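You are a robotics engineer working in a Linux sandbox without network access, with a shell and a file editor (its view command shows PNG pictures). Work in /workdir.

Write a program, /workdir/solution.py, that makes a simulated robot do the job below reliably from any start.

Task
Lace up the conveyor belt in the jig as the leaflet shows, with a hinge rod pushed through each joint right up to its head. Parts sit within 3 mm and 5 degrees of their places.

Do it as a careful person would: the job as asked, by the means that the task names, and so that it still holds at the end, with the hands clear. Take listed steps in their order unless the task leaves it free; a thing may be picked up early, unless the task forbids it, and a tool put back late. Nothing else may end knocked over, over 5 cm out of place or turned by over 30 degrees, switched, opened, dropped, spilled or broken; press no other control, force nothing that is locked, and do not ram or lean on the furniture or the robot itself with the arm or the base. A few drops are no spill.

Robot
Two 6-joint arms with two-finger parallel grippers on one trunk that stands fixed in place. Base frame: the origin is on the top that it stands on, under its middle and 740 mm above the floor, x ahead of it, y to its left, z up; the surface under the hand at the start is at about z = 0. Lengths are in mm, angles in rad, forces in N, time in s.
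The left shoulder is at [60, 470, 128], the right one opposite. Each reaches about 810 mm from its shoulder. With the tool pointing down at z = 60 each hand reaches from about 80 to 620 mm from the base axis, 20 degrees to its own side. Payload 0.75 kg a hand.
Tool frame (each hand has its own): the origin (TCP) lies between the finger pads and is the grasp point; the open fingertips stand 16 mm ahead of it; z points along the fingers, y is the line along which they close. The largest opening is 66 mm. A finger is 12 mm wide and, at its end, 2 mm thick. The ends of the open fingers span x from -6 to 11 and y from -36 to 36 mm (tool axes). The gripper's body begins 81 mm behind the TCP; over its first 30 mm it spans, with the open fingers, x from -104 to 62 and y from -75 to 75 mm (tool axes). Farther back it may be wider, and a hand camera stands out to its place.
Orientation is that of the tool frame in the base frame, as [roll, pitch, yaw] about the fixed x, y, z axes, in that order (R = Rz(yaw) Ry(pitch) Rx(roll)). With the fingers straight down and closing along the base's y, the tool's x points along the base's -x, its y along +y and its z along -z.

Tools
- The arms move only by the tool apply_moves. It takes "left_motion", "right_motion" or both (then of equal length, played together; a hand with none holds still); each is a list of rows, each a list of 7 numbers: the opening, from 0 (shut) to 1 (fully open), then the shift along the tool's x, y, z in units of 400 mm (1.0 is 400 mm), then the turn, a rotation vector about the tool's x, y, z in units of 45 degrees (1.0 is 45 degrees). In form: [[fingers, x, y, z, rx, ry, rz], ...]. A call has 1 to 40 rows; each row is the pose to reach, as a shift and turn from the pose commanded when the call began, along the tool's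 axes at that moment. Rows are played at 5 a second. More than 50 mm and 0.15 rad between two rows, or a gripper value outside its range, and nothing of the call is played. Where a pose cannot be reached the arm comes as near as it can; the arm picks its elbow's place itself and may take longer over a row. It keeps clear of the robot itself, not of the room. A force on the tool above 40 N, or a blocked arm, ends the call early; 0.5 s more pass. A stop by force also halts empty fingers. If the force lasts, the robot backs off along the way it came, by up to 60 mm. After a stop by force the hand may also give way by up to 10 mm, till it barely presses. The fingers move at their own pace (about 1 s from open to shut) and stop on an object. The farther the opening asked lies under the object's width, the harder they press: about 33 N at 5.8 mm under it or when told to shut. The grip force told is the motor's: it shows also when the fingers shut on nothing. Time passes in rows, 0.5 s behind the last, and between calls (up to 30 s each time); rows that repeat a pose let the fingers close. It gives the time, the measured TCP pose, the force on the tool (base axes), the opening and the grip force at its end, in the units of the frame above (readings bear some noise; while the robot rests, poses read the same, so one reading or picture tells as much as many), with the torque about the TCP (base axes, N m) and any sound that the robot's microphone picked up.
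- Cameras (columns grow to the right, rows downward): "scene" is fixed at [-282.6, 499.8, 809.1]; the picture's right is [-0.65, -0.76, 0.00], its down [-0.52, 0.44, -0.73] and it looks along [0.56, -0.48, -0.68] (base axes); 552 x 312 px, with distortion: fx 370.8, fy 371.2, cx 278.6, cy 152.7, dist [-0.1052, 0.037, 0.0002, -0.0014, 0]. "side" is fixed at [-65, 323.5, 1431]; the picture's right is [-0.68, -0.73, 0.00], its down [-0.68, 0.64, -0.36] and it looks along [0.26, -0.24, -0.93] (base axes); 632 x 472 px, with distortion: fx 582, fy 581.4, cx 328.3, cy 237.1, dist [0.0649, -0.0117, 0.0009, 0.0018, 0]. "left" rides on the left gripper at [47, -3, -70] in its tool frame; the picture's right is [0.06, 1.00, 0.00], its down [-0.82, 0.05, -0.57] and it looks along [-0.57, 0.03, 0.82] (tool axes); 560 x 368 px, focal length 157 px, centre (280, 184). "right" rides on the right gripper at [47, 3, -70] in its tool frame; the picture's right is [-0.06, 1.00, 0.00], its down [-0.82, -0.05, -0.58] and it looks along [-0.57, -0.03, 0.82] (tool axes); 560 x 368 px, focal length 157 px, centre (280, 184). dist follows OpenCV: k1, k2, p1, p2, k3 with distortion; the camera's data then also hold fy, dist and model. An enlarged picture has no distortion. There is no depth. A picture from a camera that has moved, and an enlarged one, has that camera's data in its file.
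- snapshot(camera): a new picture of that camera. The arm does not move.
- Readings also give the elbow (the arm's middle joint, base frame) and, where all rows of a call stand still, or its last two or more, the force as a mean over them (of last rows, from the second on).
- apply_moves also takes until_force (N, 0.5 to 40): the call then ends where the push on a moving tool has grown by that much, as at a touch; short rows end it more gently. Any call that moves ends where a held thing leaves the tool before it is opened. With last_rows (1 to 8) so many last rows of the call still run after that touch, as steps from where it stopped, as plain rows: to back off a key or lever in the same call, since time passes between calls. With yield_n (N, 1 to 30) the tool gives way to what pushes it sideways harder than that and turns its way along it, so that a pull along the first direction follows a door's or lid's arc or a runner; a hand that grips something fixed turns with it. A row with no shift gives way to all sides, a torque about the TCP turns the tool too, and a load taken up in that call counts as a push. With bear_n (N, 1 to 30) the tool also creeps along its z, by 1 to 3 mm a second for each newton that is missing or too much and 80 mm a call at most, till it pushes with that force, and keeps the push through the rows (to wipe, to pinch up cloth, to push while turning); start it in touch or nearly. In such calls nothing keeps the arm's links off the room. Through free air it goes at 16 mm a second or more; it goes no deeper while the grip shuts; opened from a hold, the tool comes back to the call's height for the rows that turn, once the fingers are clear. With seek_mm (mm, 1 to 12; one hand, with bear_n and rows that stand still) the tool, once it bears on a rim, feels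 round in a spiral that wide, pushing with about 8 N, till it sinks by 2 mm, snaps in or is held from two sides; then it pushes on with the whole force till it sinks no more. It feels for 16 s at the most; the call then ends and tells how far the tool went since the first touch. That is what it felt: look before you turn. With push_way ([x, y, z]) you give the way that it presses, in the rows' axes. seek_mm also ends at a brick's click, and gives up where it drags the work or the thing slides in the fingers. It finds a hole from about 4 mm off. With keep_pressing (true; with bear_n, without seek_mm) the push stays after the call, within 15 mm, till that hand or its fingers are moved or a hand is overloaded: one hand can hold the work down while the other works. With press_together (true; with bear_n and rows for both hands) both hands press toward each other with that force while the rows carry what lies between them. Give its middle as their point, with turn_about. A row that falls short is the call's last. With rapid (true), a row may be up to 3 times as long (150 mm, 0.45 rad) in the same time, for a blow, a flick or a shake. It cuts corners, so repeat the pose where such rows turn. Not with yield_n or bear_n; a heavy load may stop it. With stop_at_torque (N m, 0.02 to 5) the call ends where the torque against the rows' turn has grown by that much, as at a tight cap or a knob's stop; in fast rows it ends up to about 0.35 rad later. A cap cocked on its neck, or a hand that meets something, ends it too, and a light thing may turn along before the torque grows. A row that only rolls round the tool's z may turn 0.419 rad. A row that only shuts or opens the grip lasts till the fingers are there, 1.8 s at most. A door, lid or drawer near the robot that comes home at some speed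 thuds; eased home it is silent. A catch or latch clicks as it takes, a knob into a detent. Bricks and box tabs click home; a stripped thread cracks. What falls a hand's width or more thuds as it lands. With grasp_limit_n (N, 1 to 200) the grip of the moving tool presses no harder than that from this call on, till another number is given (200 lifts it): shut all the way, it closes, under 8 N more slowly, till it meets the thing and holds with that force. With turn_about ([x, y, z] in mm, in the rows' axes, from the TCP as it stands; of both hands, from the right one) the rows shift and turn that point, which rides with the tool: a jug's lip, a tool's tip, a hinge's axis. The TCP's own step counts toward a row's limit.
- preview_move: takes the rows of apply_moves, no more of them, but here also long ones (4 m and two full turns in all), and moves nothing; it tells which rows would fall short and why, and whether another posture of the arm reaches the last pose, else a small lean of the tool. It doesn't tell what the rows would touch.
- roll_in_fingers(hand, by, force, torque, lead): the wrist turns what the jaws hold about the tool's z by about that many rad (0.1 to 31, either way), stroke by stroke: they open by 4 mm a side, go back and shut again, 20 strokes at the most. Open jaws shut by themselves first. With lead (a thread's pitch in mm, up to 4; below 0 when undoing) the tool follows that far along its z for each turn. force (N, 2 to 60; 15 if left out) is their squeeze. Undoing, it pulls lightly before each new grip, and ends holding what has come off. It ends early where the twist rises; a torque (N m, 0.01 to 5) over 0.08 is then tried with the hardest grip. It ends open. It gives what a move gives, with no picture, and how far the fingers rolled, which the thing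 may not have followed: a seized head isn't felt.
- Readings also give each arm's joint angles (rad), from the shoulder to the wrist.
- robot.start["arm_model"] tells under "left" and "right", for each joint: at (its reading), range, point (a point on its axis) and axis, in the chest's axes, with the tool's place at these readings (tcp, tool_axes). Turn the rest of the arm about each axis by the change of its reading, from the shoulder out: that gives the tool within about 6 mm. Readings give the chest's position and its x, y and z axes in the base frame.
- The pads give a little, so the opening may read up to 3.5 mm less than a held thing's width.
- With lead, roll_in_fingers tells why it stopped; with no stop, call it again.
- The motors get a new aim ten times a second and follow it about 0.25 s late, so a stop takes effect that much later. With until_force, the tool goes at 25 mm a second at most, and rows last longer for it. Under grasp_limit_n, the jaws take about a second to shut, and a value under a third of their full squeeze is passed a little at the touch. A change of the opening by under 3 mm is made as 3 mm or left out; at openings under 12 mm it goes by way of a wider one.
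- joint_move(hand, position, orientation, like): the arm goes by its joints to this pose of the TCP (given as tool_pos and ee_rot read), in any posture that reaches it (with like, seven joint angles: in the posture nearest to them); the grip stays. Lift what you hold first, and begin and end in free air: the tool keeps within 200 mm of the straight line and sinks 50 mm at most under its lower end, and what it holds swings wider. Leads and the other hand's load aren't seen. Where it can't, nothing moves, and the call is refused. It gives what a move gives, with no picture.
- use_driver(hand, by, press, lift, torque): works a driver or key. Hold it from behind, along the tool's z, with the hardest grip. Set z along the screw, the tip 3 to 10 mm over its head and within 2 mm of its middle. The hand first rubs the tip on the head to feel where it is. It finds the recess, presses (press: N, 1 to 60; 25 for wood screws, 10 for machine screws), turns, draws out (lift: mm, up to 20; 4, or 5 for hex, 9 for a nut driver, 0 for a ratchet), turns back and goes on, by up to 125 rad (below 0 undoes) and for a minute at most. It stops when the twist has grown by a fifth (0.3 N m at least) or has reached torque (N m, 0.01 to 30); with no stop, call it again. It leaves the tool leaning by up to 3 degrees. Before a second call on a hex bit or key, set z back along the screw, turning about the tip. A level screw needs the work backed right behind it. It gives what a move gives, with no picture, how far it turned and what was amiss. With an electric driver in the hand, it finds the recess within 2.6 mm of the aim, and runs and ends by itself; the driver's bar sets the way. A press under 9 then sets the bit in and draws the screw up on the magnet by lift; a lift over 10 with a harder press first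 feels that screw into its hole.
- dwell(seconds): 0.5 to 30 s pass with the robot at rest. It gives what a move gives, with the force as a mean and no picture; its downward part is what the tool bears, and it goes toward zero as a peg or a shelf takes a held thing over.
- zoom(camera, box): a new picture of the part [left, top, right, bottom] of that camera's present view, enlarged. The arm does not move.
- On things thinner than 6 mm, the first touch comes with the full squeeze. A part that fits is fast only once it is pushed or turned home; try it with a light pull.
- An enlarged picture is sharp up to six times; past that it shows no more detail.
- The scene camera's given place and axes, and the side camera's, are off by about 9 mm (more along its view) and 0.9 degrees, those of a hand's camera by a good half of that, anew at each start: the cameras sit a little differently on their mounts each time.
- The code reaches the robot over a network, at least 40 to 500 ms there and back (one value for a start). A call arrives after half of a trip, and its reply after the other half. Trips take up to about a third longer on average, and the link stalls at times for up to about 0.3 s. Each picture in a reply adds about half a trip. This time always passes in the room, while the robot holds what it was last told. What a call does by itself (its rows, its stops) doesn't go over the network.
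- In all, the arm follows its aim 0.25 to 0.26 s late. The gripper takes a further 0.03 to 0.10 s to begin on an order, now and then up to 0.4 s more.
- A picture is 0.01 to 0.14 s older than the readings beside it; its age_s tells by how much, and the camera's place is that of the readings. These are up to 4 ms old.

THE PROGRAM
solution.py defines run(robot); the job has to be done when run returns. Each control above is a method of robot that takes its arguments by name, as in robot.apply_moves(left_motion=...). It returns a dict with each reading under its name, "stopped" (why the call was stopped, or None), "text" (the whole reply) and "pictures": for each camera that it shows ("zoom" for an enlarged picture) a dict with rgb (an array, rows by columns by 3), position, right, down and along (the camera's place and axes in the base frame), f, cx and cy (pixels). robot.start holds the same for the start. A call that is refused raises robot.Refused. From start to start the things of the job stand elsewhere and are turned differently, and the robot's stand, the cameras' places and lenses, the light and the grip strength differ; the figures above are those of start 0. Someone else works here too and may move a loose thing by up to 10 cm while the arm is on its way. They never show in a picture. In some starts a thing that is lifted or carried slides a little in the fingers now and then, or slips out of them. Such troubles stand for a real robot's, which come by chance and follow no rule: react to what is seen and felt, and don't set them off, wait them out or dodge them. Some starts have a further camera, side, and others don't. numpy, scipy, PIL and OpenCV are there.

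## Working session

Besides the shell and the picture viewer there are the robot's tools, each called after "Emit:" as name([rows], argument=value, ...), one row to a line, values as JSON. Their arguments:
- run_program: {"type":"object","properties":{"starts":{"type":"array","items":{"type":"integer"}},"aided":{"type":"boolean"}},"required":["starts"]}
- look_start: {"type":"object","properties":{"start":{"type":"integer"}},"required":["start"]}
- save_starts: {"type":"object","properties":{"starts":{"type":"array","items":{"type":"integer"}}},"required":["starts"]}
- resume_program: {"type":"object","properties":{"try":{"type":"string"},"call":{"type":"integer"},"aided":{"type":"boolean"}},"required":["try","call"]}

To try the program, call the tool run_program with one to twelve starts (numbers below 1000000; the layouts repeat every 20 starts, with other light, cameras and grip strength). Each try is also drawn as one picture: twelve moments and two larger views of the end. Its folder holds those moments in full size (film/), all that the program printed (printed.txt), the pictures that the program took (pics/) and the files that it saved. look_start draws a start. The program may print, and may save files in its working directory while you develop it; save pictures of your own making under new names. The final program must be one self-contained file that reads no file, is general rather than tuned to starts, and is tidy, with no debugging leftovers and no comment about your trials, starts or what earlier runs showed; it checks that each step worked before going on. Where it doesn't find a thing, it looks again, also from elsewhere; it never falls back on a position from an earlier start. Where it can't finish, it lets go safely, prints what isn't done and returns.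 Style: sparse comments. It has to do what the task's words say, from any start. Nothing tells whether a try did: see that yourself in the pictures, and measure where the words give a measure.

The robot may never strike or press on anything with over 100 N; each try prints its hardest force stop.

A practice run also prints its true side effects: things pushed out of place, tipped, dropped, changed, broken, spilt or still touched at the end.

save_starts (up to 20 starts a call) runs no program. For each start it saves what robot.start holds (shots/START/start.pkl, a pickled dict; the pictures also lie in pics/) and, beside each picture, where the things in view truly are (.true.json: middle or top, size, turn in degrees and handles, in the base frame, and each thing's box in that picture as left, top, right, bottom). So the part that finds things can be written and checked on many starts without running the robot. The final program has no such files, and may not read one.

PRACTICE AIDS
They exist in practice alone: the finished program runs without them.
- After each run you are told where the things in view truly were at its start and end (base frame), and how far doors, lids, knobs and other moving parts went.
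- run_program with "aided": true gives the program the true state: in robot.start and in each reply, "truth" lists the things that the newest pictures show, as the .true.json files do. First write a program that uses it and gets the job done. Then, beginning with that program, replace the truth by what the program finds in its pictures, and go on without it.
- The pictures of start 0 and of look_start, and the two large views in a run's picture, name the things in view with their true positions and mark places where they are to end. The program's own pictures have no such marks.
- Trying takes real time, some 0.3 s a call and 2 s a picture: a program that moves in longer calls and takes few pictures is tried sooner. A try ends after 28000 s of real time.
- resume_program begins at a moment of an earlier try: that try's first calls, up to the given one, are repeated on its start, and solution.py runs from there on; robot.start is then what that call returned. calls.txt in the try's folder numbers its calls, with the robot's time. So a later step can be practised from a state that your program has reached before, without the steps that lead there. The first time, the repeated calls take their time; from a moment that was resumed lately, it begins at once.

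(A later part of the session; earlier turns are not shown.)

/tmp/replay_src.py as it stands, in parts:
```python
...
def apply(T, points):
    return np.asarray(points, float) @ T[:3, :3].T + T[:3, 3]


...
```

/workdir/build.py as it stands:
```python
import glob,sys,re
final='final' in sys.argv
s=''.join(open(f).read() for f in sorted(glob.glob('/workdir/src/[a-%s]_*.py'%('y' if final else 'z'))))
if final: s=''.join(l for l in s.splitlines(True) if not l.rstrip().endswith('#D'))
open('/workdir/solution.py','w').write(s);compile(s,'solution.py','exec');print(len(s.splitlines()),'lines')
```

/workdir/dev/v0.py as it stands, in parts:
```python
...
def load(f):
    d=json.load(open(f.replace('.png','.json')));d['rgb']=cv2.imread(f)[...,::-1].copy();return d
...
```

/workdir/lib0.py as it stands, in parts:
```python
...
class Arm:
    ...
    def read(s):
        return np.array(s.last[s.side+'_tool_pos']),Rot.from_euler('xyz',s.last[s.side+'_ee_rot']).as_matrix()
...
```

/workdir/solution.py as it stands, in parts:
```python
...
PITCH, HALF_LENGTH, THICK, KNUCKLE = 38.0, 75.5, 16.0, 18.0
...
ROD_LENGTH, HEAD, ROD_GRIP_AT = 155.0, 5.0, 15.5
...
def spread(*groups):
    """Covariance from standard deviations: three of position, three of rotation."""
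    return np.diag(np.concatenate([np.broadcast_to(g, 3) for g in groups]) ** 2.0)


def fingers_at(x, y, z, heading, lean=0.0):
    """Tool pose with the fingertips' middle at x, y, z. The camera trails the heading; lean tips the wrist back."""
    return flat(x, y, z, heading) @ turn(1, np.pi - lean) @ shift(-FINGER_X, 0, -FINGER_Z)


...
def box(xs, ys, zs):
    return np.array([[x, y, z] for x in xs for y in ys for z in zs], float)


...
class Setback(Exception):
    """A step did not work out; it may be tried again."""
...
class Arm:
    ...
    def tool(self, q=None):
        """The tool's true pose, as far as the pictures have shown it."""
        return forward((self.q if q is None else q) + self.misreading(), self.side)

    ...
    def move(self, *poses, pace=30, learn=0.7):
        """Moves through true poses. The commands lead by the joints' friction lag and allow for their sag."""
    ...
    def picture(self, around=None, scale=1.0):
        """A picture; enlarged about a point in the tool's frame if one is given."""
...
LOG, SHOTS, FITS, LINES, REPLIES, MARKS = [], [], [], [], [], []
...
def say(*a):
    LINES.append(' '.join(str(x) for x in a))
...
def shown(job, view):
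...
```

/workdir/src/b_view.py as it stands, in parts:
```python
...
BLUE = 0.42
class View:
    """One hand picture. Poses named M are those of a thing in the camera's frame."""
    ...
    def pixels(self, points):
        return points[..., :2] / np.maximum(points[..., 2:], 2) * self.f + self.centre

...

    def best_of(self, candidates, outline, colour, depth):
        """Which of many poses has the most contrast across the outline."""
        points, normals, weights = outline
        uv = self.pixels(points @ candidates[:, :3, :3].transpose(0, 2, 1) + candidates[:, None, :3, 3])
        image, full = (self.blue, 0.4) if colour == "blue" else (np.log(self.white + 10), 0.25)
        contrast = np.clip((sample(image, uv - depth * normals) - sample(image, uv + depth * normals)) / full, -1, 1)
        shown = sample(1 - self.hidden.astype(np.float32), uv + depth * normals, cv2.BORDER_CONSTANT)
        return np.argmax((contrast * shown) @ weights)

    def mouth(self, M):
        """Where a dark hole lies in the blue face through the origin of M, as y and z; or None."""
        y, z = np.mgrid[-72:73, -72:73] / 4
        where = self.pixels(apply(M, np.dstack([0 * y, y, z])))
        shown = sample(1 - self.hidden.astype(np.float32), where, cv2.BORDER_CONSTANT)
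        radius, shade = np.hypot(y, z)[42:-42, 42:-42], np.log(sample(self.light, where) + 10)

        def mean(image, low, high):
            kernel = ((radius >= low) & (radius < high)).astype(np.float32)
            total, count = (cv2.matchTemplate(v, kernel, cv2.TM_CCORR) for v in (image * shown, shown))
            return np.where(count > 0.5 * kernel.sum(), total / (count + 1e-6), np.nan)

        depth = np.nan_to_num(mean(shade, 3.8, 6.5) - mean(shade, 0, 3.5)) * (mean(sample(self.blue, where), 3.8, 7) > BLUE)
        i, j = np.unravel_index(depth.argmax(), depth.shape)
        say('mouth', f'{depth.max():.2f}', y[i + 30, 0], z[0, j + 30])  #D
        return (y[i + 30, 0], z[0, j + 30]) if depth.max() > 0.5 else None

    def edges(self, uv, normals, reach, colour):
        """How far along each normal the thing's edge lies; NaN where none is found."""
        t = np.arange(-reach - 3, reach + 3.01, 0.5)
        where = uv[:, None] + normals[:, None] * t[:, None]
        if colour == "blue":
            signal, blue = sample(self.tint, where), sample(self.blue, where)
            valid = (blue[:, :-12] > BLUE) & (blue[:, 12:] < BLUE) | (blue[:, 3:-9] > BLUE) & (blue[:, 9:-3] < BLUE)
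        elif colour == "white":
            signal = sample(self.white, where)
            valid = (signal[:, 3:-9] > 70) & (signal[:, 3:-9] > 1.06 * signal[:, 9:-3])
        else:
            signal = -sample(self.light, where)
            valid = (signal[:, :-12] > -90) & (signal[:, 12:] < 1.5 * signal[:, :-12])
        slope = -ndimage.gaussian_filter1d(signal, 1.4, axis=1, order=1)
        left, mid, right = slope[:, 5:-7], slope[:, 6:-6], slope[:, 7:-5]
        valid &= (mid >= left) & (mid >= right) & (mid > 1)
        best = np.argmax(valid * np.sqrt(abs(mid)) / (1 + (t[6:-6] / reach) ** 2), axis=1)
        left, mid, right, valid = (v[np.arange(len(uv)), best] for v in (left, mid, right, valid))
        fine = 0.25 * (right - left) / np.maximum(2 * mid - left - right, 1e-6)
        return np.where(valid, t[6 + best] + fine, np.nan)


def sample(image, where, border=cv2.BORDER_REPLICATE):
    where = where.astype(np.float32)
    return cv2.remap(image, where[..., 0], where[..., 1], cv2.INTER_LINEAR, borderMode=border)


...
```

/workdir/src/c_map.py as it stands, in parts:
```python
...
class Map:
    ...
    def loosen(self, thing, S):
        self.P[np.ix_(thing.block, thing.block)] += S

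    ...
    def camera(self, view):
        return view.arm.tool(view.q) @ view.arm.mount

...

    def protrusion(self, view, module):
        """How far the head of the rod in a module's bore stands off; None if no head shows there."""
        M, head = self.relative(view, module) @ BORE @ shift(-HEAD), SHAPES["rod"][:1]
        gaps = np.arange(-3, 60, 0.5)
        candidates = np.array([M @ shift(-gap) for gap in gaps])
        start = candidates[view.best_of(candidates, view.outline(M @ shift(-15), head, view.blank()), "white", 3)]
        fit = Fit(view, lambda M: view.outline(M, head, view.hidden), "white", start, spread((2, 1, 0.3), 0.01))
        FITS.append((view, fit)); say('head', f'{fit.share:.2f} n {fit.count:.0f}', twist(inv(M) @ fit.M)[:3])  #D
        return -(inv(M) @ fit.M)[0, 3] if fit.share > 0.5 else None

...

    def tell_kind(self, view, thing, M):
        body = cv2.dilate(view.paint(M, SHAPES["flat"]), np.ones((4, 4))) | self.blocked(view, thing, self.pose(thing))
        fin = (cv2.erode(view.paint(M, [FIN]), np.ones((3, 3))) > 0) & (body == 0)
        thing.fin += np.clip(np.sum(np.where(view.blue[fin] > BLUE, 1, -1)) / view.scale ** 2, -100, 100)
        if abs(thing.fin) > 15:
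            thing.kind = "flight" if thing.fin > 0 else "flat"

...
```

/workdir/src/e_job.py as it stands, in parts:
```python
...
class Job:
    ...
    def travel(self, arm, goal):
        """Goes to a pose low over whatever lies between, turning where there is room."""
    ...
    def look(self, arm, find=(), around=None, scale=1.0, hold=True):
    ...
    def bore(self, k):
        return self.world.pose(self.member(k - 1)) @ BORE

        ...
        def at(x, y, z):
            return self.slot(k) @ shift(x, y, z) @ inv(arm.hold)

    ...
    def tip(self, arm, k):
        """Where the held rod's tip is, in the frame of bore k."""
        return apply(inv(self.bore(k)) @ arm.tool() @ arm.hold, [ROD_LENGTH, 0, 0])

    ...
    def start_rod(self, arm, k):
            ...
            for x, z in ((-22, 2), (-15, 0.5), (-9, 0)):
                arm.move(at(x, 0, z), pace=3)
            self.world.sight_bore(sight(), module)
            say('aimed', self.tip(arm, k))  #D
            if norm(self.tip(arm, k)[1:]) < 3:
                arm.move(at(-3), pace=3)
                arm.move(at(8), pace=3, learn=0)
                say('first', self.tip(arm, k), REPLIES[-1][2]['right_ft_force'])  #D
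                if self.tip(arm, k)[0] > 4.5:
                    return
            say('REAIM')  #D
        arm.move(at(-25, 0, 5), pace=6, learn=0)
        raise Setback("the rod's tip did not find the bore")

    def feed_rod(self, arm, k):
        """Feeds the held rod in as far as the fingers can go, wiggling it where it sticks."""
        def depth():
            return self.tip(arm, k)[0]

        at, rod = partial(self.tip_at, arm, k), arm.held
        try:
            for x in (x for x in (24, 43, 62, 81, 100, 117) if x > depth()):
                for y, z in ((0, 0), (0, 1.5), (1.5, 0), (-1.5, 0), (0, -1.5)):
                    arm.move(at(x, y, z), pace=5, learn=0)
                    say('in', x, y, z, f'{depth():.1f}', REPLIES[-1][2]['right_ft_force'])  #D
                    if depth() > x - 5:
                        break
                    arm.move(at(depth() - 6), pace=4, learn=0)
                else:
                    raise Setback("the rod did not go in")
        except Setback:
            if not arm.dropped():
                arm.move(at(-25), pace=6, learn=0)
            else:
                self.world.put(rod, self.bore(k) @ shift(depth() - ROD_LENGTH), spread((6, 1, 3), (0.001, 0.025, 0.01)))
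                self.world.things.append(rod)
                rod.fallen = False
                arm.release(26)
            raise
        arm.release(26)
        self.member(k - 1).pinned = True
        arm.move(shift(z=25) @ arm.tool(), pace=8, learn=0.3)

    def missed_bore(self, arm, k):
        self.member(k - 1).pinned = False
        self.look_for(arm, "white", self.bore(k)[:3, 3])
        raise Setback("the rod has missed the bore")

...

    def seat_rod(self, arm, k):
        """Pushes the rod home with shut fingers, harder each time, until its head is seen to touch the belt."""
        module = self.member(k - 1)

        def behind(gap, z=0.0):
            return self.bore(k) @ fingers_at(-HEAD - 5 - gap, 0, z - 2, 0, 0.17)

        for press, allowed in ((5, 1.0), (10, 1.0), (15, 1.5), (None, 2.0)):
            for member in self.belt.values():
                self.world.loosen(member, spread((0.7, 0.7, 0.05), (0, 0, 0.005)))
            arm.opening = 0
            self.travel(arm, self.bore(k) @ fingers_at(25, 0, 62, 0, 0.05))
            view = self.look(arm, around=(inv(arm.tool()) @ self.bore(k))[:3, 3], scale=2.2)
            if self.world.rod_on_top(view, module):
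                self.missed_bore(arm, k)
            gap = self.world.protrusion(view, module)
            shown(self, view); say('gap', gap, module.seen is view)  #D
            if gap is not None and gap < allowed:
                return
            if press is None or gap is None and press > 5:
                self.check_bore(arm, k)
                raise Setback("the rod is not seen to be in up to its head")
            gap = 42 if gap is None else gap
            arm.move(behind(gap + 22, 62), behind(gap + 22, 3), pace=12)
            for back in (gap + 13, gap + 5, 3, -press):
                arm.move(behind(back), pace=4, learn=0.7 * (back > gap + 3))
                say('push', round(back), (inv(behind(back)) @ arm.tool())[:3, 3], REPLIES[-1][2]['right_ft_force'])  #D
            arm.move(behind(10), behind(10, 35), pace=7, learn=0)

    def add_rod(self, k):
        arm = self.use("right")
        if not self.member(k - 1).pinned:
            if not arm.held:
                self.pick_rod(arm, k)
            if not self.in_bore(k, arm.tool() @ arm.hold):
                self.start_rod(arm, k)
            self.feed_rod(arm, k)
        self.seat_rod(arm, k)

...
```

View /tmp/m.png

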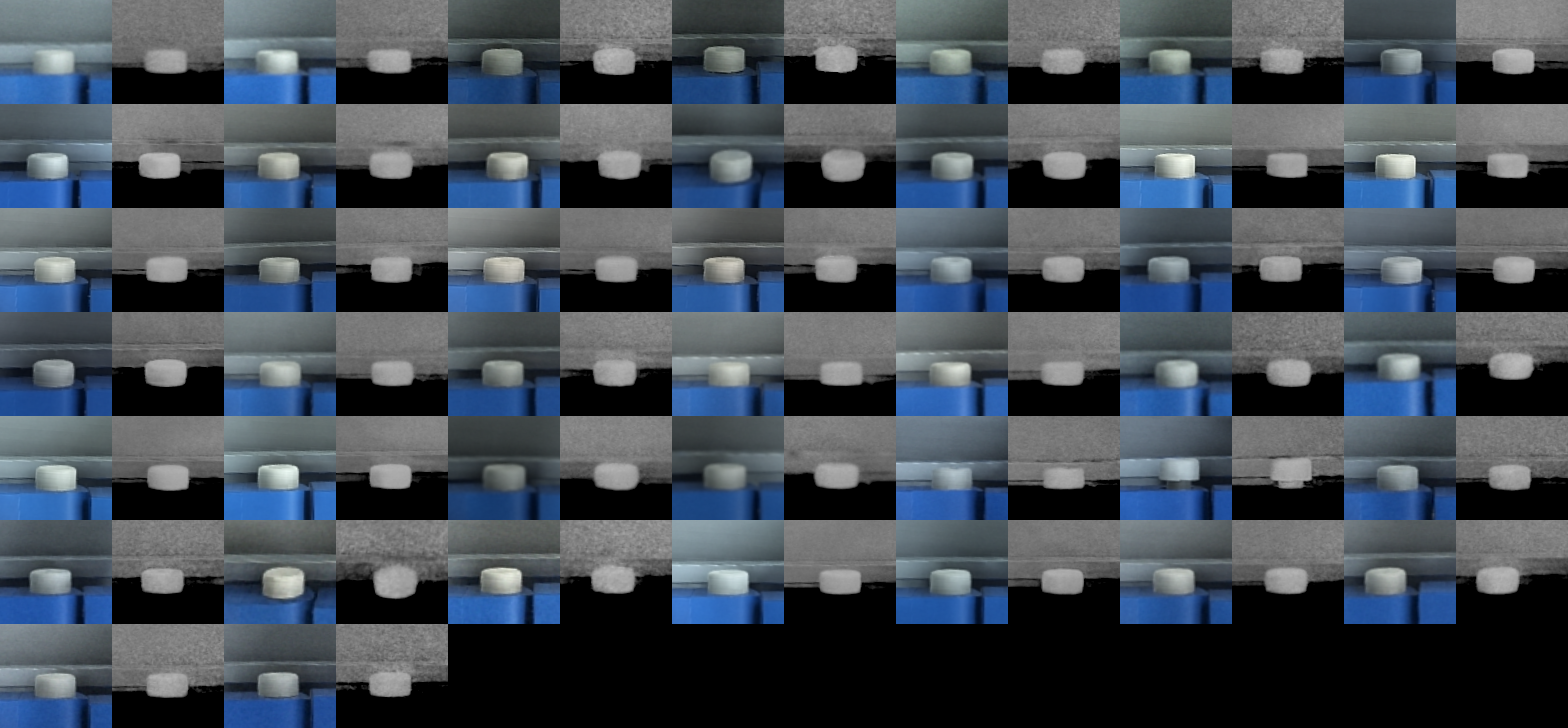

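```bash
cd /workdir && export OPENBLAS_NUM_THREADS=1; cat > /tmp/hv2.py <<'E'
exec(open('/workdir/dev/lib.py').read())
def standoff(self, M):
    x, y = np.mgrid[-24:8:0.25, -10:10:0.25]
    blue = cv2.GaussianBlur(sample(self.blue, self.pixels(apply(M, np.dstack([x, y, 0 * x])))), (0, 0), 1)
    patches = cv2.blur(blue, (32, 14))[48:, 16:-16]
    ivory, _, (j, i), _ = cv2.minMaxLoc(patches)
    profile = np.median(blue[:, j + 8:j + 25], axis=1)
    ground = np.median(blue[:40])
    back = np.flatnonzero(profile[:i + 48] > (ivory + ground) / 2)
    front = np.flatnonzero(profile[i + 48:] > BLUE)
    if not len(back) or not len(front): return None, ivory, ground, 0, 0
    return (i + 48 + front[0] - back[-1]) / 4 - 6.3, ivory, ground, y[0, j + 16], x[i + 48 + front[0], 0]
out=[]
for f in sorted(glob.glob('/tmp/heads/*.pkl')):
    D=pickle.load(open(f,'rb')); line=[]
    for pic,sc,M,gap,n,k in D:
        r=standoff(View(pic,sc),M); out.append((f,n,np.nan if gap is None else gap,np.nan if r[0] is None else r[0],*r[1:]))
        line.append(f"{'N' if gap is None else '%.1f'%gap}>{'N' if r[0] is None else '%.1f'%r[0]}")
    print(f[-15:-4],' '.join(line))
a=np.array([o[2:] for o in out],float); s=a[a[:,0]<20]
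np.set_printoptions(precision=3)
print(np.nanpercentile(s,[0,1,5,50,95,99,100],axis=0)); print(np.percentile(s[:,3]-s[:,2],[0,1,5,50,100]))
l=a[a[:,0]>20]; print(np.nanpercentile(l,[0,5,50,95,100],axis=0))
E
python /tmp/hv2.py
```

```text
023_start40 33.0>N 0.2>0.2 33.6>N 0.3>-0.0 N>N -0.4>0.7 33.0>N 0.3>0.2 36.8>N 0.7>0.5 0.3>0.2 0.7>0.2 0.3>0.2 1.3>1.0 0.7>0.5 0.3>0.2
023_start41 34.0>N 0.3>1.0 33.3>N 0.2>1.0 31.7>N 0.3>0.7 32.1>N 0.3>1.0 32.2>N 0.3>0.7 0.3>1.0 0.7>0.7 0.2>1.0 0.4>0.7 1.0>1.0
023_start42 34.1>N 0.3>0.5 35.0>N 0.2>0.5 31.8>N 0.1>0.5 34.0>N 0.2>0.7 38.0>N 0.3>1.0 0.4>0.5 0.4>0.5 1.2>1.5 0.3>0.5 1.0>1.0 0.3>0.5
023_start43 33.5>N 0.4>0.5 35.4>N -0.1>0.5 34.8>N 0.3>0.7 34.5>N 0.4>0.7 36.4>N 0.5>0.5 -0.2>0.7 0.9>1.0 0.7>0.7 0.6>0.7 0.3>0.7
023_start45 34.2>N 0.3>1.0 36.4>N -0.2>1.0 30.7>N 0.1>1.0 37.2>N 0.2>1.2 34.7>N 0.4>1.0 1.3>1.7 0.3>1.2 0.7>1.2 0.6>1.7 -0.0>1.2 0.4>1.0
023_start46 33.7>N 0.3>1.5 32.5>N -0.1>1.0 33.1>N 0.3>1.2 32.9>N -0.1>1.0 38.7>N 0.5>1.0 0.6>2.5 0.4>1.2 0.2>1.2 0.2>1.5 0.3>1.2
023_start47 N>N 0.3>0.2 33.6>N 0.3>0.2 33.7>N 0.1>0.2 34.7>N 0.1>0.5 N>N 0.2>0.5 0.2>0.2 0.5>0.2 0.6>0.7 1.1>1.2 0.4>0.5 0.2>0.2
023_start48 33.8>N 0.3>0.7 31.5>N 0.2>0.7 3.4>N 27.7>N -1.1>1.0 31.9>N 0.3>1.0 33.6>N 0.2>1.0 0.5>1.0 1.3>1.7 0.0>0.7 0.7>1.0 0.4>1.0 1.6>2.0 0.2>0.7
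023_start53 36.9>N 0.3>0.7 35.3>N 0.0>0.5 35.3>N 0.1>0.5 32.5>N 0.3>1.2 33.8>N 0.4>1.0 0.4>1.0 0.3>0.2 0.7>0.7 0.3>1.0 0.3>1.0
023_start55 34.5>N 0.3>0.7 30.4>N 0.1>0.2 36.9>N 1.0>0.7 32.7>N 0.4>0.5 36.5>N 0.2>0.7 0.3>0.2 1.5>0.5 0.2>0.5 0.0>0.7 0.5>0.7 0.4>0.5
023_start56 35.5>N 0.3>0.7 34.2>N 0.4>1.0 35.9>N -0.2>0.7 34.8>N 0.5>1.0 36.4>N 0.6>1.0 0.3>1.2 0.5>1.0 0.9>1.5 0.3>1.0 0.5>1.0
023_start58 33.2>N 0.3>0.5 32.7>N 0.0>0.7 40.3>N -1.6>N 32.3>N 0.4>1.0 36.2>N 0.2>1.0 0.3>0.7 0.4>0.7 N>N 3.6>N -2.5>N 0.6>1.0 0.4>1.0
024_start60 34.5>N 0.2>0.2 38.5>N 0.3>0.2 37.3>N 0.3>0.2 33.9>N 0.3>0.5 37.0>N 0.2>1.0 0.3>0.5 0.6>0.5 0.1>0.5 -1.0>0.7 0.3>0.2
024_start61 36.1>N 0.4>1.0 36.0>N 0.0>1.2 36.1>N 0.1>1.2 36.0>N 0.1>1.2 35.0>N 1.4>1.0 1.4>0.7 0.4>1.0 2.7>1.0 2.0>0.7 2.1>1.2 2.1>1.0
024_start62 33.6>N 0.3>0.7 31.2>N 0.2>0.5 32.4>N -0.2>0.7 32.6>N 0.3>0.5 32.0>N 0.4>0.5 0.2>0.5 0.3>0.2 0.2>0.5 0.3>0.2 0.6>0.5
024_start63 33.6>N 0.4>1.2 35.2>N 0.0>1.0 32.8>N 0.1>1.0 32.2>N 0.1>0.7 34.6>N 0.1>0.7 0.4>1.2 0.7>0.7 0.4>1.0 0.6>0.5 0.7>0.5
024_start64 33.8>N 0.0>-0.5 3.3>N 17.2>16.2 2.6>-0.3 2.4>1.7
024_start65 35.3>N 0.3>0.5 33.9>N 0.2>0.7 35.2>N -1.0>0.7 36.2>N 0.7>0.5 38.3>N 0.2>0.7 1.4>1.7 0.2>0.5 N>0.2 0.4>0.5 0.5>0.7 3.8>0.7 0.3>0.7 0.4>0.5
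024_start66 33.4>N 0.1>2.2 34.0>N 0.1>0.7 35.2>N 0.4>1.0 34.8>N 0.0>1.2 34.5>N 0.3>0.7 0.2>2.5 0.6>1.2 0.5>1.7 0.2>0.7 0.6>1.2
024_start67 36.3>N 0.2>0.5 34.5>N 0.2>0.5 34.4>N 0.1>0.5 35.7>N 0.3>0.7 35.4>N 0.3>0.5 0.2>0.7 0.6>0.7 0.5>1.0 0.3>1.0 0.3>0.7
024_start68 35.8>N 0.5>0.7 35.2>N 0.1>0.7 34.5>N 0.4>1.0 33.2>N -0.0>1.0 35.1>N 0.4>1.0 0.4>0.7 0.3>0.7 0.2>1.5 1.4>2.0 -0.1>1.0 N>0.7 4.4>1.0 N>1.2
024_start69 33.0>N 0.4>0.5 35.0>N 0.2>0.7 31.6>N 0.4>0.5 33.7>N 0.3>0.5 31.8>N 0.2>0.7 0.3>0.2 0.3>0.5 0.8>1.0 0.4>0.7 0.6>0.5
[[-2.485 -0.55  -0.109 -0.026 -2.5   -1.25 ]
 [-1.111  0.005 -0.101 -0.021 -1.683 -0.682]
 [-0.092  0.2   -0.094 -0.018 -0.75   0.   ]
 [ 0.32   0.7   -0.075  0.007  0.5    1.   ]
 [ 1.869  1.675 -0.066  0.019  2.     1.5  ]
 [ 3.751  2.395 -0.062  0.025  2.25   2.182]
 [17.219 16.2   -0.06   0.028  3.     2.5  ]]
[0.052 0.054 0.064 0.082 0.113]
[[27.711    nan -0.095 -0.029  0.     0.   ]
 [31.651    nan -0.08  -0.02   0.     0.   ]
 [34.418    nan -0.063  0.005  0.     0.   ]
 [37.258    nan -0.053  0.02   0.     0.   ]
 [40.33     nan -0.049  0.027  0.     0.   ]]
```

```bash
cd /workdir && export OPENBLAS_NUM_THREADS=1; cat > /tmp/hv3.py <<'E'
exec(open('/workdir/dev/lib.py').read())
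def standoff(self, M):
    x, y = np.mgrid[-24:8:0.25, -12:12.1:0.25]
    where = self.pixels(apply(M, np.dstack([x, y, 0 * x])))
    blue, tint = sample(self.blue, where), sample(self.tint, where)
    ivory, _, (j, i), _ = cv2.minMaxLoc(cv2.blur(blue, (32, 14))[48:, 32:-32])
    ground = np.median(blue[:40])
    head = np.median(blue[:i + 48, j + 24:j + 41], axis=1)
    back = np.argmax(np.cumsum(head - (0.6 * ivory + 0.4 * ground)))
    t = tint[i + 48:, j + 24:j + 41].mean(1)
    front = i + 48 + np.argmax(t > 0.5 * (t[0] + t[-8:].mean()))
    f2 = i + 48 + np.argmax(np.median(blue[i + 48:, j + 24:j + 41], axis=1) > 0.1)
    cam = inv(M)[:3, 3]; tan = -cam[0] / cam[2]
    return (front - back) / 4 - 5 - 12.3 * tan + 0.14, (f2 - back) / 4 - 5 - 9.3 * tan + .14, ivory - ground, tan
out=[];tiles=[]
for f in sorted(glob.glob('/tmp/heads/*.pkl')):
    D=pickle.load(open(f,'rb')); line=[]
    for pic,sc,M,gap,n,k in D:
        v=View(pic,sc);r=standoff(v,M); out.append((np.nan if gap is None else gap,*r))
        line.append(f"{r[0]:.1f}/{r[1]:.1f}" if r[0]<9 else 'L')
        if 0.9<r[1]<9 or r[1]<-.7:
            x,y=np.mgrid[-14:8:.125,-12:12:.125]; w=v.pixels(apply(M,np.dstack([x,y,0*x])))
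            rgb=sample(pic['rgb'],w)[...,::-1]; b=np.clip(128-sample(v.blue,w)*500,0,255).astype(np.uint8)
            tiles.append(np.hstack([rgb,np.dstack([b]*3)]).copy()); cv2.putText(tiles[-1],f'{f[-6:-4]} {n} {r[0]:.1f}/{r[1]:.1f}',(4,14),0,.5,(0,255,255),1)
    print(f[-15:-4],' '.join(line))
a=np.array(out); s=a[a[:,1]<9]
np.set_printoptions(precision=3)
print(np.nanpercentile(s,[0,1,5,50,95,99,100],axis=0)); l=a[a[:,0]>20]; print(np.nanpercentile(l,[0,5,50,95,100],axis=0))
while len(tiles)%4: tiles.append(0*tiles[0])
cv2.imwrite('/tmp/m.png',np.vstack([np.hstack(tiles[i:i+4]) for i in range(0,len(tiles),4)]))
E
python /tmp/hv3.py
```

```text
023_start40 L 0.2/0.1 L -0.1/-0.3 L 0.0/0.2 L 0.0/-0.1 L 0.1/0.2 0.1/0.2 -0.0/0.1 0.1/0.2 1.1/0.7 0.1/-0.0 0.3/0.1
023_start41 L 0.1/0.4 L 0.1/0.1 L 0.1/0.2 L 0.1/0.2 L -0.1/0.2 -0.0/0.1 0.1/0.2 0.4/0.2 0.2/0.2 0.4/0.2
023_start42 L 0.2/0.4 L 0.2/0.1 L 0.2/0.4 L 0.4/0.4 L 0.4/0.6 0.1/0.3 0.3/0.2 1.2/0.8 0.2/0.4 1.3/0.9 0.3/0.5
023_start43 L -0.1/0.1 L 0.0/0.1 L 0.0/0.3 L 0.1/0.1 L -0.1/0.1 -0.0/0.0 0.4/0.4 0.5/0.5 0.2/0.4 0.1/0.1
023_start45 L 0.4/0.4 L 0.1/0.4 L 0.2/0.3 L 0.4/0.4 L 0.1/0.4 1.0/1.1 0.2/0.3 0.4/0.5 0.9/0.7 0.5/0.5 0.3/0.4
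023_start46 L -0.9/-0.4 L -0.1/0.2 L 0.3/0.4 L 0.2/0.5 L 0.1/0.2 0.1/0.3 -0.2/0.3 0.4/0.5 0.6/0.7 0.3/0.4
023_start47 L 0.1/0.2 L -0.0/0.1 L 0.0/0.2 L 0.2/0.3 L 0.1/0.0 0.1/-0.0 0.1/0.2 0.5/0.4 0.8/0.7 0.3/0.2 0.1/0.2
023_start48 L 0.1/0.1 L -0.0/-0.0 L L -0.1/0.2 L 0.2/0.5 L -0.1/0.2 0.1/0.1 1.1/0.9 -0.1/0.2 0.6/0.3 0.4/0.4 1.6/1.3 0.1/0.1
023_start53 L 0.2/0.2 L 0.1/0.0 L 0.3/0.2 L 0.3/0.3 L 0.3/0.5 0.0/0.0 0.2/0.1 0.3/0.3 0.6/0.5 0.3/0.3
023_start55 L 0.1/0.1 L -0.2/-0.0 L 0.2/0.4 L 0.2/0.1 L 0.2/0.2 -0.2/-0.0 -0.0/0.2 -0.1/0.1 0.2/0.2 0.2/0.4 0.0/0.2
023_start56 L -0.1/-0.0 L -0.2/0.2 L -0.0/0.1 L -0.2/-0.1 L -0.1/-0.0 -0.3/0.2 0.1/0.2 0.4/0.3 0.1/0.2 -0.0/0.1
023_start58 L -0.2/-0.0 L -0.0/0.3 8.6/5.8 0.2/-3.5 L 0.4/0.3 L 0.5/0.5 0.0/0.1 0.1/0.1 0.7/-3.4 0.5/-3.0 0.8/-2.4 0.5/0.5 0.4/0.4
024_start60 L 0.2/0.3 L 0.1/0.2 L 0.1/0.2 L 0.3/0.4 L 0.4/0.3 0.0/0.2 0.5/0.3 0.2/0.3 0.4/0.2 0.3/0.1
024_start61 L 0.3/0.3 L 0.2/0.2 L 0.3/0.4 L 0.2/0.3 L 0.1/0.2 -0.1/-0.0 0.1/0.3 0.2/0.2 -0.0/0.3 0.3/0.4 -0.0/0.3
024_start62 L 0.3/0.5 L -0.0/0.2 L 0.4/0.3 L 0.1/0.2 L -0.0/0.2 -0.1/0.2 -0.2/-0.0 0.1/0.0 -0.1/0.1 0.1/0.3
024_start63 L 0.6/0.5 L 0.6/0.5 L 0.6/0.5 L 0.2/0.2 L 0.3/0.2 0.8/0.8 0.4/0.3 0.5/0.5 0.0/-0.0 -0.1/0.1
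024_start64 L -0.3/-0.3 L L -0.1/-0.1 2.0/1.8
024_start65 L 0.4/0.3 L 0.0/-0.0 L 0.4/0.3 L 0.1/0.3 L 0.2/0.2 1.1/1.1 0.0/-0.0 0.0/0.2 0.1/0.3 0.6/0.5 0.3/0.5 0.3/0.2 0.1/0.0
024_start66 L 0.1/0.3 L -0.4/-0.0 L -0.0/0.3 L -0.0/0.1 L -0.2/0.1 -0.0/0.2 -0.0/0.1 0.9/0.9 -0.3/0.0 0.2/0.2
024_start67 L 0.2/0.1 L 0.0/0.2 L -0.1/0.2 L 0.1/0.1 L 0.1/0.3 -0.1/-0.1 0.3/0.3 0.3/0.3 -0.1/-0.0 0.2/0.2
024_start68 L 0.1/0.4 L 0.1/0.1 L 0.0/0.1 L 0.3/0.3 L 0.3/0.3 -0.0/-0.0 0.2/0.2 1.2/1.2 1.1/1.1 0.2/0.2 0.2/0.5 0.1/0.4 0.4/0.4
024_start69 L 0.2/0.1 L 0.5/0.4 L 0.2/0.4 L 0.1/0.3 L 0.4/0.3 -0.0/0.1 0.1/-0.0 0.7/0.4 0.6/0.4 0.5/0.4
[[-2.485 -0.932 -3.48  -0.115  0.075]
 [-1.113 -0.307 -2.801 -0.108  0.096]
 [-0.093 -0.178 -0.04  -0.101  0.124]
 [ 0.318  0.161  0.223 -0.083  0.158]
 [ 1.458  0.9    0.757 -0.066  0.206]
 [ 3.756  1.473  1.276 -0.056  0.314]
 [40.33   8.575  5.768 -0.054  0.331]]
[[27.711  8.575  5.768 -0.097  0.095]
 [31.651 17.345 17.471 -0.09   0.123]
 [34.418 18.166 18.178 -0.067  0.159]
 [37.258 18.574 18.568 -0.051  0.209]
 [40.33  19.293 19.289 -0.038  0.319]]
```

```bash
cd /workdir && python - <<'E'
p='src/b_view.py'; s=open(p).read()
a=s.index('    def best_of(self'); b=s.index('    def mouth(self')
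s=s[:a]+s[b:]
s=s.replace('''    def edges(self, uv, normals''','''    def threaded(self, M):
        """Whether a rod enters the bore at M: the mouth is filled, and nothing white lies on the belt beyond it."""
        x, y = np.mgrid[4:20, -12:13]
        where = self.pixels(apply(M, np.dstack([x, y, 0 * x + THICK / 2])))
        white = sample(((self.blue < 0.1) & (self.light > 35) & (self.hidden == 0)).astype(np.float32), where)
        mouth = self.mouth(M)
        say('stripe', f'{white.mean():.3f}')  #D
        return white.mean() < 0.08 and (mouth is None or norm(mouth) > 4)

    def head(self, M):
        """How far a rod's ivory head stands off the blue face at the bore M, and how far aside; or None."""
        x, y = np.mgrid[-24:8:0.25, -14:14.1:0.25]
        blue = sample(self.blue, self.pixels(apply(M, np.dstack([x, y, 0 * x]))))
        ivory, _, (j, i), _ = cv2.minMaxLoc(cv2.blur(blue, (32, 14))[48:, 32:-32])
        ground, profile = min(np.median(blue[:40]), 0.03), np.median(blue[:, j + 24:j + 41], axis=1)
        back = np.argmax(np.cumsum(profile[:i + 48] - 0.6 * ivory - 0.4 * ground))
        front = i + 48 + np.argmax(profile[i + 48:] > 0.1)
        eye = inv(M)[:3, 3]
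        gap = (front - back) / 4 - HEAD + 9.3 * eye[0] / eye[2]
        say('head', f'{gap:.1f} y {y[0, j + 32]} {ivory - ground:.3f}')  #D
        MARKS.append(self.pixels(apply(M, box((x[back, 0], x[front, 0]), y[0, j + 32] + np.array([-5, 5]), (0,))[[0, 1, 3, 2]])))  #D
        return (gap, y[0, j + 32]) if ivory < ground - 0.03 and gap > -1 else None

    def edges(self, uv, normals''')
open(p,'w').write(s)

p='src/c_map.py'; s=open(p).read()
a=s.index('    def protrusion(self'); b=s.index('    def tell_kind(self')
s=s[:a]+s[b:]
open(p,'w').write(s)

p='src/e_job.py'; s=open(p).read()
a=s.index('    def missed_bore(self'); b=s.index('    def add_rod(self')
s=s[:a]+'''    def seat_rod(self, arm, k):
        """Pushes the rod home with shut fingers until its head is seen to touch the belt."""
        def behind(gap, z=0.0):
            return self.bore(k) @ fingers_at(-HEAD - 5 - gap, aside, z - 2, 0, 0.17)

        for press, allowed in ((5, 0.8), (8, 1.0), (5, 1.0), (11, 1.3), (5, 1.3), (None, 1.6)):
            for member in self.belt.values():
                self.world.loosen(member, spread((0.7, 0.7, 0.05), (0, 0, 0.005)))
            arm.opening = 0
            self.travel(arm, self.bore(k) @ fingers_at(25, 0, 62, 0, 0.05))
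            view = self.look(arm, around=(inv(arm.tool()) @ self.bore(k))[:3, 3], scale=2.2)
            gap, aside = view.head(inv(self.world.camera(view)) @ self.bore(k)) or (np.inf, 0)
            shown(self, view); say('gap', gap)  #D
            if gap < allowed:
                return
            if press is None:
                raise Setback("the rod is not seen to be in up to its head")
            gap = gap if gap < 12 else 42
            arm.move(behind(gap + 22, 62), behind(gap + 22, 3), pace=12)
            for back in (gap + 13, gap + 5, 3, -press):
                arm.move(behind(back), pace=4, learn=0.7 * (back > gap + 3))
                say('push', round(back), (inv(behind(back)) @ arm.tool())[:3, 3], REPLIES[-1][2]['right_ft_force'])  #D
            arm.move(behind(10), behind(10, 35), pace=7, learn=0)

'''+s[b:]
s=s.replace('''                if self.tip(arm, k)[0] > 4.5:
                    return
''','''            if self.tip(arm, k)[0] > 4.5:
                arm.move(at(22), pace=5, learn=0)
                view = arm.picture(apply(arm.hold, [55, 0, 0]), 2.5)
                shown(self, view)  #D
                if view.threaded(inv(self.world.camera(view)) @ self.bore(k)):
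                    return
                arm.move(at(-10), pace=5, learn=0)
''')
s=s.replace('''            for x in (x for x in (24, 43, 62, 81, 100, 117) if x > depth()):
                for y, z in ((0, 0), (0, 1.5), (1.5, 0), (-1.5, 0), (0, -1.5)):
                    arm.move(at(x, y, z), pace=5, learn=0)
''','''            for x in (x for x in (24, 43, 62, 81, 100, 117) if x > depth() + 6):
                for y, z in ((0, 0), (1, 1.5), (-1.5, 0.5), (2.5, 0.5), (0, -1.5), (0, 2.5)):
                    arm.move(at(x, y, z + 0.017 * x), pace=5, learn=0)
''')
s=s.replace('''say('in', x, y, z, f'{depth():.1f}', REPLIES[-1][2]['right_ft_force'])''','''say('in', x, y, z, f'{depth():.1f}', REPLIES[-1][2]['right_ft_force'], (inv(at(x)) @ arm.tool())[:3, 3], apply(inv(self.bore(k)) @ arm.tool() @ arm.hold, [15, 0, 0])[1:])''')
open(p,'w').write(s)
E
python build.py; grep -n "best_of\|protrusion\|check_bore" solution.py; cat > sm.sh <<'E'
#!/bin/bash
# summary of runs: sm.sh 019
for d in /workdir/runs/$1_start*; do echo "== $(basename $d): $(tail -1 $d/printed.txt | cut -c1-100)"; grep -E "^(SETBACK|REVERSED|REAIM|DROP|STOP|found|aside|Trace|[A-Za-z]*Error)" $d/log.txt | grep -v "slipped out" | cut -c1-100 | uniq -c | head -${2:-16}
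echo "   slides:$(grep -E '^(seen|slide [-0-9])' $d/log.txt | awk '/^seen/{printf " "; next} {printf "|"}') joints: $(grep -c '^joint' $d/log.txt) sticks: $(awk '/^in /&&$5<$2-5{printf "%s ",$2}' $d/log.txt) gaps: $(grep '^gap' $d/log.txt | awk '{if($2>12)printf "L ";else printf "%.1f ", $2}') $(grep ^stretch $d/log.txt | cut -c1-14)"; done
E
```

```text
1597 lines
```

Emit:
run_program(starts=[61,64,68,70,71,72,73,74])

```text
start 61: the program ran to its end; ended at 650 s after 381 calls; force stops 0; side effects: none; picture: runs/025_start61/film.png
truly, at the start (base frame, mm): flight module middle [295.0, 432.0, 26.0], turned -147.0 degrees; hinge rod middle [256.0, -262.0, 25.0], turned -11.0 degrees; flat belt module middle [175.0, 269.0, 8.0], turned 101.0 degrees; hinge rod middle [292.0, -269.0, 25.0], turned 169.0 degrees; flat belt module middle [267.0, 202.0, 8.0], turned -97.0 degrees; hinge rod middle [326.0, -275.0, 25.0], turned 169.0 degrees; flight module middle [450.0, 296.0, 26.0], turned 87.0 degrees; hinge rod middle [361.0, -282.0, 25.0], turned 169.0 degrees; flat belt module middle [357.0, 231.0, 8.0], turned -90.0 degrees; hinge rod middle [395.0, -288.0, 25.0], turned 169.0 degrees; rod rack middle [326.0, -276.0, 13.0], turned -101.0 degrees; probe chart middle [584.0, -855.0, 133.0], turned -90.0 degrees; leaflet middle [568.0, -78.0, 133.0], turned -92.0 degrees
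truly, at the end (base frame, mm): flight module middle [367.0, 5.0, 54.0], turned 90.0 degrees; hinge rod middle [311.0, 3.0, 35.0], turned 0.0 degrees; flat belt module middle [330.0, 6.0, 36.0], turned 90.0 degrees; hinge rod middle [274.0, 3.0, 35.0], turned -180.0 degrees; flat belt module middle [292.0, 6.0, 36.0], turned -90.0 degrees; hinge rod middle [236.0, 3.0, 35.0], turned 180.0 degrees; flight module middle [255.0, 6.0, 54.0], turned 90.0 degrees; hinge rod middle [349.0, 2.0, 35.0], turned 180.0 degrees; flat belt module middle [217.0, 6.0, 36.0], turned -90.0 degrees; hinge rod middle [386.0, 2.0, 36.0], turned 180.0 degrees; rod rack middle [324.0, -276.0, 13.0], turned -101.0 degrees
Setback: the module is of the other kind
The belt is laced.

start 64: the program ran to its end; ended at 681 s after 387 calls; force stops 0; side effects: none; picture: runs/025_start64/film.png
truly, at the start (base frame, mm): flight module middle [294.0, 396.0, 26.0], turned 5.0 degrees; hinge rod middle [326.0, -268.0, 25.0], turned -9.0 degrees; flat belt module middle [91.0, 56.0, 8.0], turned -87.0 degrees; hinge rod middle [362.0, -273.0, 25.0], turned 171.0 degrees; flat belt module middle [424.0, -126.0, 8.0], turned -8.0 degrees; hinge rod middle [397.0, -278.0, 25.0], turned 171.0 degrees; flight module middle [556.0, 315.0, 26.0], turned 177.0 degrees; hinge rod middle [432.0, -283.0, 25.0], turned 171.0 degrees; flat belt module middle [285.0, 256.0, 8.0], turned 167.0 degrees; hinge rod middle [466.0, -288.0, 25.0], turned 171.0 degrees; rod rack middle [396.0, -279.0, 13.0], turned -99.0 degrees
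truly, at the end (base frame, mm): flight module middle [417.0, 6.0, 54.0], turned -90.0 degrees; hinge rod middle [323.0, 3.0, 35.0], turned 0.0 degrees; flat belt module middle [380.0, 6.0, 36.0], turned 90.0 degrees; hinge rod middle [361.0, 3.0, 35.0], turned 180.0 degrees; flat belt module middle [342.0, 6.0, 36.0], turned -90.0 degrees; hinge rod middle [286.0, 3.0, 35.0], turned -180.0 degrees; flight module middle [305.0, 6.0, 54.0], turned -90.0 degrees; hinge rod middle [436.0, 2.0, 36.0], turned 180.0 degrees; flat belt module middle [267.0, 5.0, 36.0], turned -90.0 degrees; hinge rod middle [399.0, 3.0, 35.0], turned 180.0 degrees; rod rack middle [392.0, -279.0, 13.0], turned -99.0 degrees
Setback: the part slipped out of the hand
Setback: the module is of the other kind
The belt is laced.

start 68: the program ran to its end; ended at 701 s after 372 calls; force stops 0; side effects: none; picture: runs/025_start68/film.png
truly, at the start (base frame, mm): flight module middle [91.0, 248.0, 26.0], turned 4.0 degrees; hinge rod middle [213.0, -327.0, 25.0], turned 15.0 degrees; flat belt module middle [102.0, 88.0, 8.0], turned -104.0 degrees; hinge rod middle [249.0, -318.0, 25.0], turned -165.0 degrees; flat belt module middle [314.0, 149.0, 8.0], turned 91.0 degrees; hinge rod middle [282.0, -309.0, 25.0], turned -165.0 degrees; flight module middle [449.0, 216.0, 26.0], turned 130.0 degrees; hinge rod middle [316.0, -300.0, 25.0], turned -165.0 degrees; flat belt module middle [310.0, 356.0, 8.0], turned -103.0 degrees; hinge rod middle [350.0, -291.0, 25.0], turned -165.0 degrees; rod rack middle [282.0, -310.0, 13.0], turned -75.0 degrees; probe chart middle [584.0, -905.0, 133.0], turned -90.0 degrees
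truly, at the end (base frame, mm): flight module middle [367.0, -44.0, 54.0], turned -91.0 degrees; hinge rod middle [235.0, -47.0, 35.0], turned -1.0 degrees; flat belt module middle [216.0, -45.0, 36.0], turned 89.0 degrees; hinge rod middle [272.0, -48.0, 35.0], turned 179.0 degrees; flat belt module middle [329.0, -44.0, 36.0], turned 89.0 degrees; hinge rod middle [310.0, -47.0, 35.0], turned 179.0 degrees; flight module middle [254.0, -44.0, 54.0], turned 89.0 degrees; hinge rod middle [348.0, -47.0, 35.0], turned 179.0 degrees; flat belt module middle [291.0, -44.0, 36.0], turned 89.0 degrees; hinge rod middle [386.0, -48.0, 36.0], turned 180.0 degrees; rod rack middle [273.0, -312.0, 13.0], turned -76.0 degrees; family tray lid middle [305.0, 745.0, 14.0], turned 0.0 degrees; leaflet middle [571.0, -104.0, 133.0], turned -95.0 degrees
The belt is laced.

start 70: the program ran to its end; ended at 728 s after 391 calls; force stops 0; side effects: none; picture: runs/025_start70/film.png
truly, at the start (base frame, mm): flight module middle [347.0, 328.0, 26.0], turned 20.0 degrees; hinge rod middle [247.0, -470.0, 25.0], turned 18.0 degrees; flat belt module middle [38.0, 119.0, 8.0], turned -158.0 degrees; hinge rod middle [282.0, -459.0, 25.0], turned -162.0 degrees; flat belt module middle [181.0, 142.0, 8.0], turned -92.0 degrees; hinge rod middle [315.0, -448.0, 25.0], turned -162.0 degrees; flight module middle [341.0, 180.0, 26.0], turned -89.0 degrees; hinge rod middle [348.0, -438.0, 25.0], turned -162.0 degrees; flat belt module middle [260.0, 157.0, 8.0], turned -91.0 degrees; hinge rod middle [382.0, -427.0, 25.0], turned -162.0 degrees; rod rack middle [315.0, -449.0, 13.0], turned -72.0 degrees; leaflet middle [489.0, -75.0, 133.0], turned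 -90.0 degrees
truly, at the end (base frame, mm): flight module middle [268.0, -44.0, 54.0], turned 90.0 degrees; hinge rod middle [248.0, -47.0, 35.0], turned 0.0 degrees; flat belt module middle [230.0, -44.0, 36.0], turned -90.0 degrees; hinge rod middle [286.0, -48.0, 36.0], turned -180.0 degrees; flat belt module middle [193.0, -44.0, 36.0], turned -90.0 degrees; hinge rod middle [136.0, -47.0, 35.0], turned 180.0 degrees; flight module middle [155.0, -44.0, 54.0], turned 90.0 degrees; hinge rod middle [211.0, -47.0, 35.0], turned -180.0 degrees; flat belt module middle [118.0, -44.0, 36.0], turned -90.0 degrees; hinge rod middle [174.0, -48.0, 35.0], turned 180.0 degrees; rod rack middle [309.0, -450.0, 13.0], turned -74.0 degrees; leaflet middle [489.0, -75.0, 133.0], turned -90.0 degrees; family tray lid middle [205.0, 745.0, 14.0], turned 0.0 degrees
Setback: the part is no longer where it was
The belt is laced.

start 71: the program ran to its end; ended at 698 s after 374 calls; force stops 0; side effects: none; picture: runs/025_start71/film.png
truly, at the start (base frame, mm): flight module middle [237.0, 354.0, 26.0], turned 158.0 degrees; hinge rod middle [169.0, -266.0, 25.0], turned -9.0 degrees; flat belt module middle [72.0, 180.0, 8.0], turned 179.0 degrees; hinge rod middle [205.0, -271.0, 25.0], turned 171.0 degrees; flat belt module middle [195.0, 193.0, 8.0], turned -93.0 degrees; hinge rod middle [240.0, -277.0, 25.0], turned 171.0 degrees; flight module middle [450.0, 230.0, 26.0], turned -47.0 degrees; hinge rod middle [275.0, -282.0, 25.0], turned 171.0 degrees; flat belt module middle [318.0, 165.0, 8.0], turned -86.0 degrees; hinge rod middle [309.0, -288.0, 25.0], turned 171.0 degrees; rod rack middle [239.0, -277.0, 13.0], turned -99.0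 degrees; family tray lid middle [255.0, 745.0, 14.0], turned 0.0 degrees; leaflet middle [519.0, -102.0, 133.0], turned -93.0 degrees
truly, at the end (base frame, mm): flight module middle [318.0, -44.0, 54.0], turned -90.0 degrees; hinge rod middle [186.0, -47.0, 35.0], turned 0.0 degrees; flat belt module middle [168.0, -44.0, 36.0], turned 90.0 degrees; hinge rod middle [224.0, -47.0, 35.0], turned -180.0 degrees; flat belt module middle [280.0, -44.0, 36.0], turned 90.0 degrees; hinge rod middle [262.0, -48.0, 35.0], turned 180.0 degrees; flight module middle [205.0, -44.0, 54.0], turned 90.0 degrees; hinge rod middle [299.0, -47.0, 35.0], turned 180.0 degrees; flat belt module middle [243.0, -44.0, 36.0], turned -90.0 degrees; hinge rod middle [336.0, -48.0, 36.0], turned -180.0 degrees; rod rack middle [237.0, -278.0, 13.0], turned -100.0 degrees; leaflet middle [519.0, -102.0, 133.0], turned -93.0 degrees; family tray lid middle [255.0, 745.0, 14.0], turned 0.0 degrees
The belt is laced.

start 72: the program ran to its end; ended at 634 s after 363 calls; force stops 0; side effects: none; picture: runs/025_start72/film.png
truly, at the start (base frame, mm): flight module middle [238.0, 381.0, 26.0], turned -41.0 degrees; hinge rod middle [247.0, -441.0, 25.0], turned -6.0 degrees; flat belt module middle [25.0, 192.0, 8.0], turned -157.0 degrees; hinge rod middle [284.0, -445.0, 25.0], turned 174.0 degrees; flat belt module middle [257.0, 185.0, 8.0], turned -96.0 degrees; hinge rod middle [318.0, -449.0, 25.0], turned 174.0 degrees; flight module middle [559.0, 216.0, 26.0], turned 142.0 degrees; hinge rod middle [353.0, -453.0, 25.0], turned 174.0 degrees; flat belt module middle [387.0, 183.0, 8.0], turned -83.0 degrees; hinge rod middle [388.0, -457.0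, 25.0], turned 174.0 degrees; rod rack middle [318.0, -449.0, 13.0], turned -96.0 degrees; leaflet middle [573.0, -137.0, 133.0], turned -94.0 degrees
truly, at the end (base frame, mm): flight module middle [367.0, -44.0, 54.0], turned 90.0 degrees; hinge rod middle [236.0, -47.0, 35.0], turned 0.0 degrees; flat belt module middle [292.0, -44.0, 36.0], turned -90.0 degrees; hinge rod middle [273.0, -48.0, 35.0], turned 180.0 degrees; flat belt module middle [330.0, -44.0, 36.0], turned -90.0 degrees; hinge rod middle [311.0, -48.0, 35.0], turned 180.0 degrees; flight module middle [255.0, -44.0, 54.0], turned -90.0 degrees; hinge rod middle [348.0, -47.0, 35.0], turned 180.0 degrees; flat belt module middle [217.0, -44.0, 36.0], turned -90.0 degrees; hinge rod middle [386.0, -48.0, 36.0], turned -180.0 degrees; rod rack middle [315.0, -449.0, 13.0], turned -96.0 degrees; leaflet middle [573.0, -137.0, 133.0], turned -94.0 degrees; family tray lid middle [305.0, 745.0, 14.0], turned 0.0 degrees
The belt is laced.

start 73: the program ran to its end; ended at 588 s after 367 calls; force stops 0; side effects: none; picture: runs/025_start73/film.png
truly, at the start (base frame, mm): flight module middle [527.0, 392.0, 26.0], turned -81.0 degrees; hinge rod middle [198.0, -225.0, 25.0], turned -14.0 degrees; flat belt module middle [86.0, 219.0, 8.0], turned 151.0 degrees; hinge rod middle [233.0, -234.0, 25.0], turned 166.0 degrees; flat belt module middle [271.0, 241.0, 8.0], turned -88.0 degrees; hinge rod middle [267.0, -243.0, 25.0], turned 166.0 degrees; flight module middle [300.0, 418.0, 26.0], turned 73.0 degrees; hinge rod middle [301.0, -252.0, 25.0], turned 166.0 degrees; flat belt module middle [394.0, 190.0, 8.0], turned 92.0 degrees; hinge rod middle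 [335.0, -260.0, 25.0], turned 166.0 degrees; rod rack middle [267.0, -243.0, 13.0], turned -104.0 degrees
truly, at the end (base frame, mm): flight module middle [305.0, 6.0, 54.0], turned 90.0 degrees; hinge rod middle [286.0, 3.0, 35.0], turned 0.0 degrees; flat belt module middle [343.0, 5.0, 36.0], turned 90.0 degrees; hinge rod middle [324.0, 2.0, 35.0], turned -180.0 degrees; flat belt module middle [380.0, 6.0, 36.0], turned -90.0 degrees; hinge rod middle [361.0, 3.0, 35.0], turned -180.0 degrees; flight module middle [418.0, 5.0, 54.0], turned -90.0 degrees; hinge rod middle [399.0, 2.0, 35.0], turned 180.0 degrees; flat belt module middle [268.0, 6.0, 36.0], turned 90.0 degrees; hinge rod middle [436.0, 2.0, 36.0], turned 180.0 degrees; rod rack middle [264.0, -243.0, 13.0], turned -104.0 degrees
Setback: the part is no longer where it was
The belt is laced.

start 74: the program ran to its end; ended at 567 s after 361 calls; force stops 0; side effects: none; picture: runs/025_start74/film.png
truly, at the start (base frame, mm): flight module middle [241.0, 364.0, 26.0], turned 21.0 degrees; hinge rod middle [228.0, -395.0, 25.0], turned -31.0 degrees; flat belt module middle [135.0, 183.0, 8.0], turned -89.0 degrees; hinge rod middle [259.0, -413.0, 25.0], turned 149.0 degrees; flat belt module middle [220.0, 181.0, 8.0], turned -93.0 degrees; hinge rod middle [289.0, -431.0, 25.0], turned 149.0 degrees; flight module middle [498.0, 263.0, 26.0], turned 131.0 degrees; hinge rod middle [319.0, -449.0, 25.0], turned 149.0 degrees; flat belt module middle [319.0, 115.0, 8.0], turned -95.0 degrees; hinge rod middle [349.0, -467.0, 25.0], turned 149.0 degrees; rod rack middle [288.0, -431.0, 13.0], turned -121.0 degrees; family tray lid middle [305.0, 745.0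, 14.0], turned 0.0 degrees
truly, at the end (base frame, mm): flight module middle [368.0, -44.0, 54.0], turned -90.0 degrees; hinge rod middle [236.0, -47.0, 35.0], turned 0.0 degrees; flat belt module middle [330.0, -44.0, 36.0], turned -90.0 degrees; hinge rod middle [274.0, -47.0, 35.0], turned -180.0 degrees; flat belt module middle [293.0, -44.0, 36.0], turned -90.0 degrees; hinge rod middle [311.0, -47.0, 35.0], turned -180.0 degrees; flight module middle [255.0, -44.0, 54.0], turned 90.0 degrees; hinge rod middle [349.0, -47.0, 35.0], turned 180.0 degrees; flat belt module middle [218.0, -45.0, 36.0], turned -90.0 degrees; hinge rod middle [386.0, -48.0, 36.0], turned 180.0 degrees; rod rack middle [284.0, -429.0, 13.0], turned -122.0 degrees; family tray lid middle [305.0, 745.0, 14.0], turned 0.0 degrees
Setback: the part is no longer where it was
The belt is laced.
```

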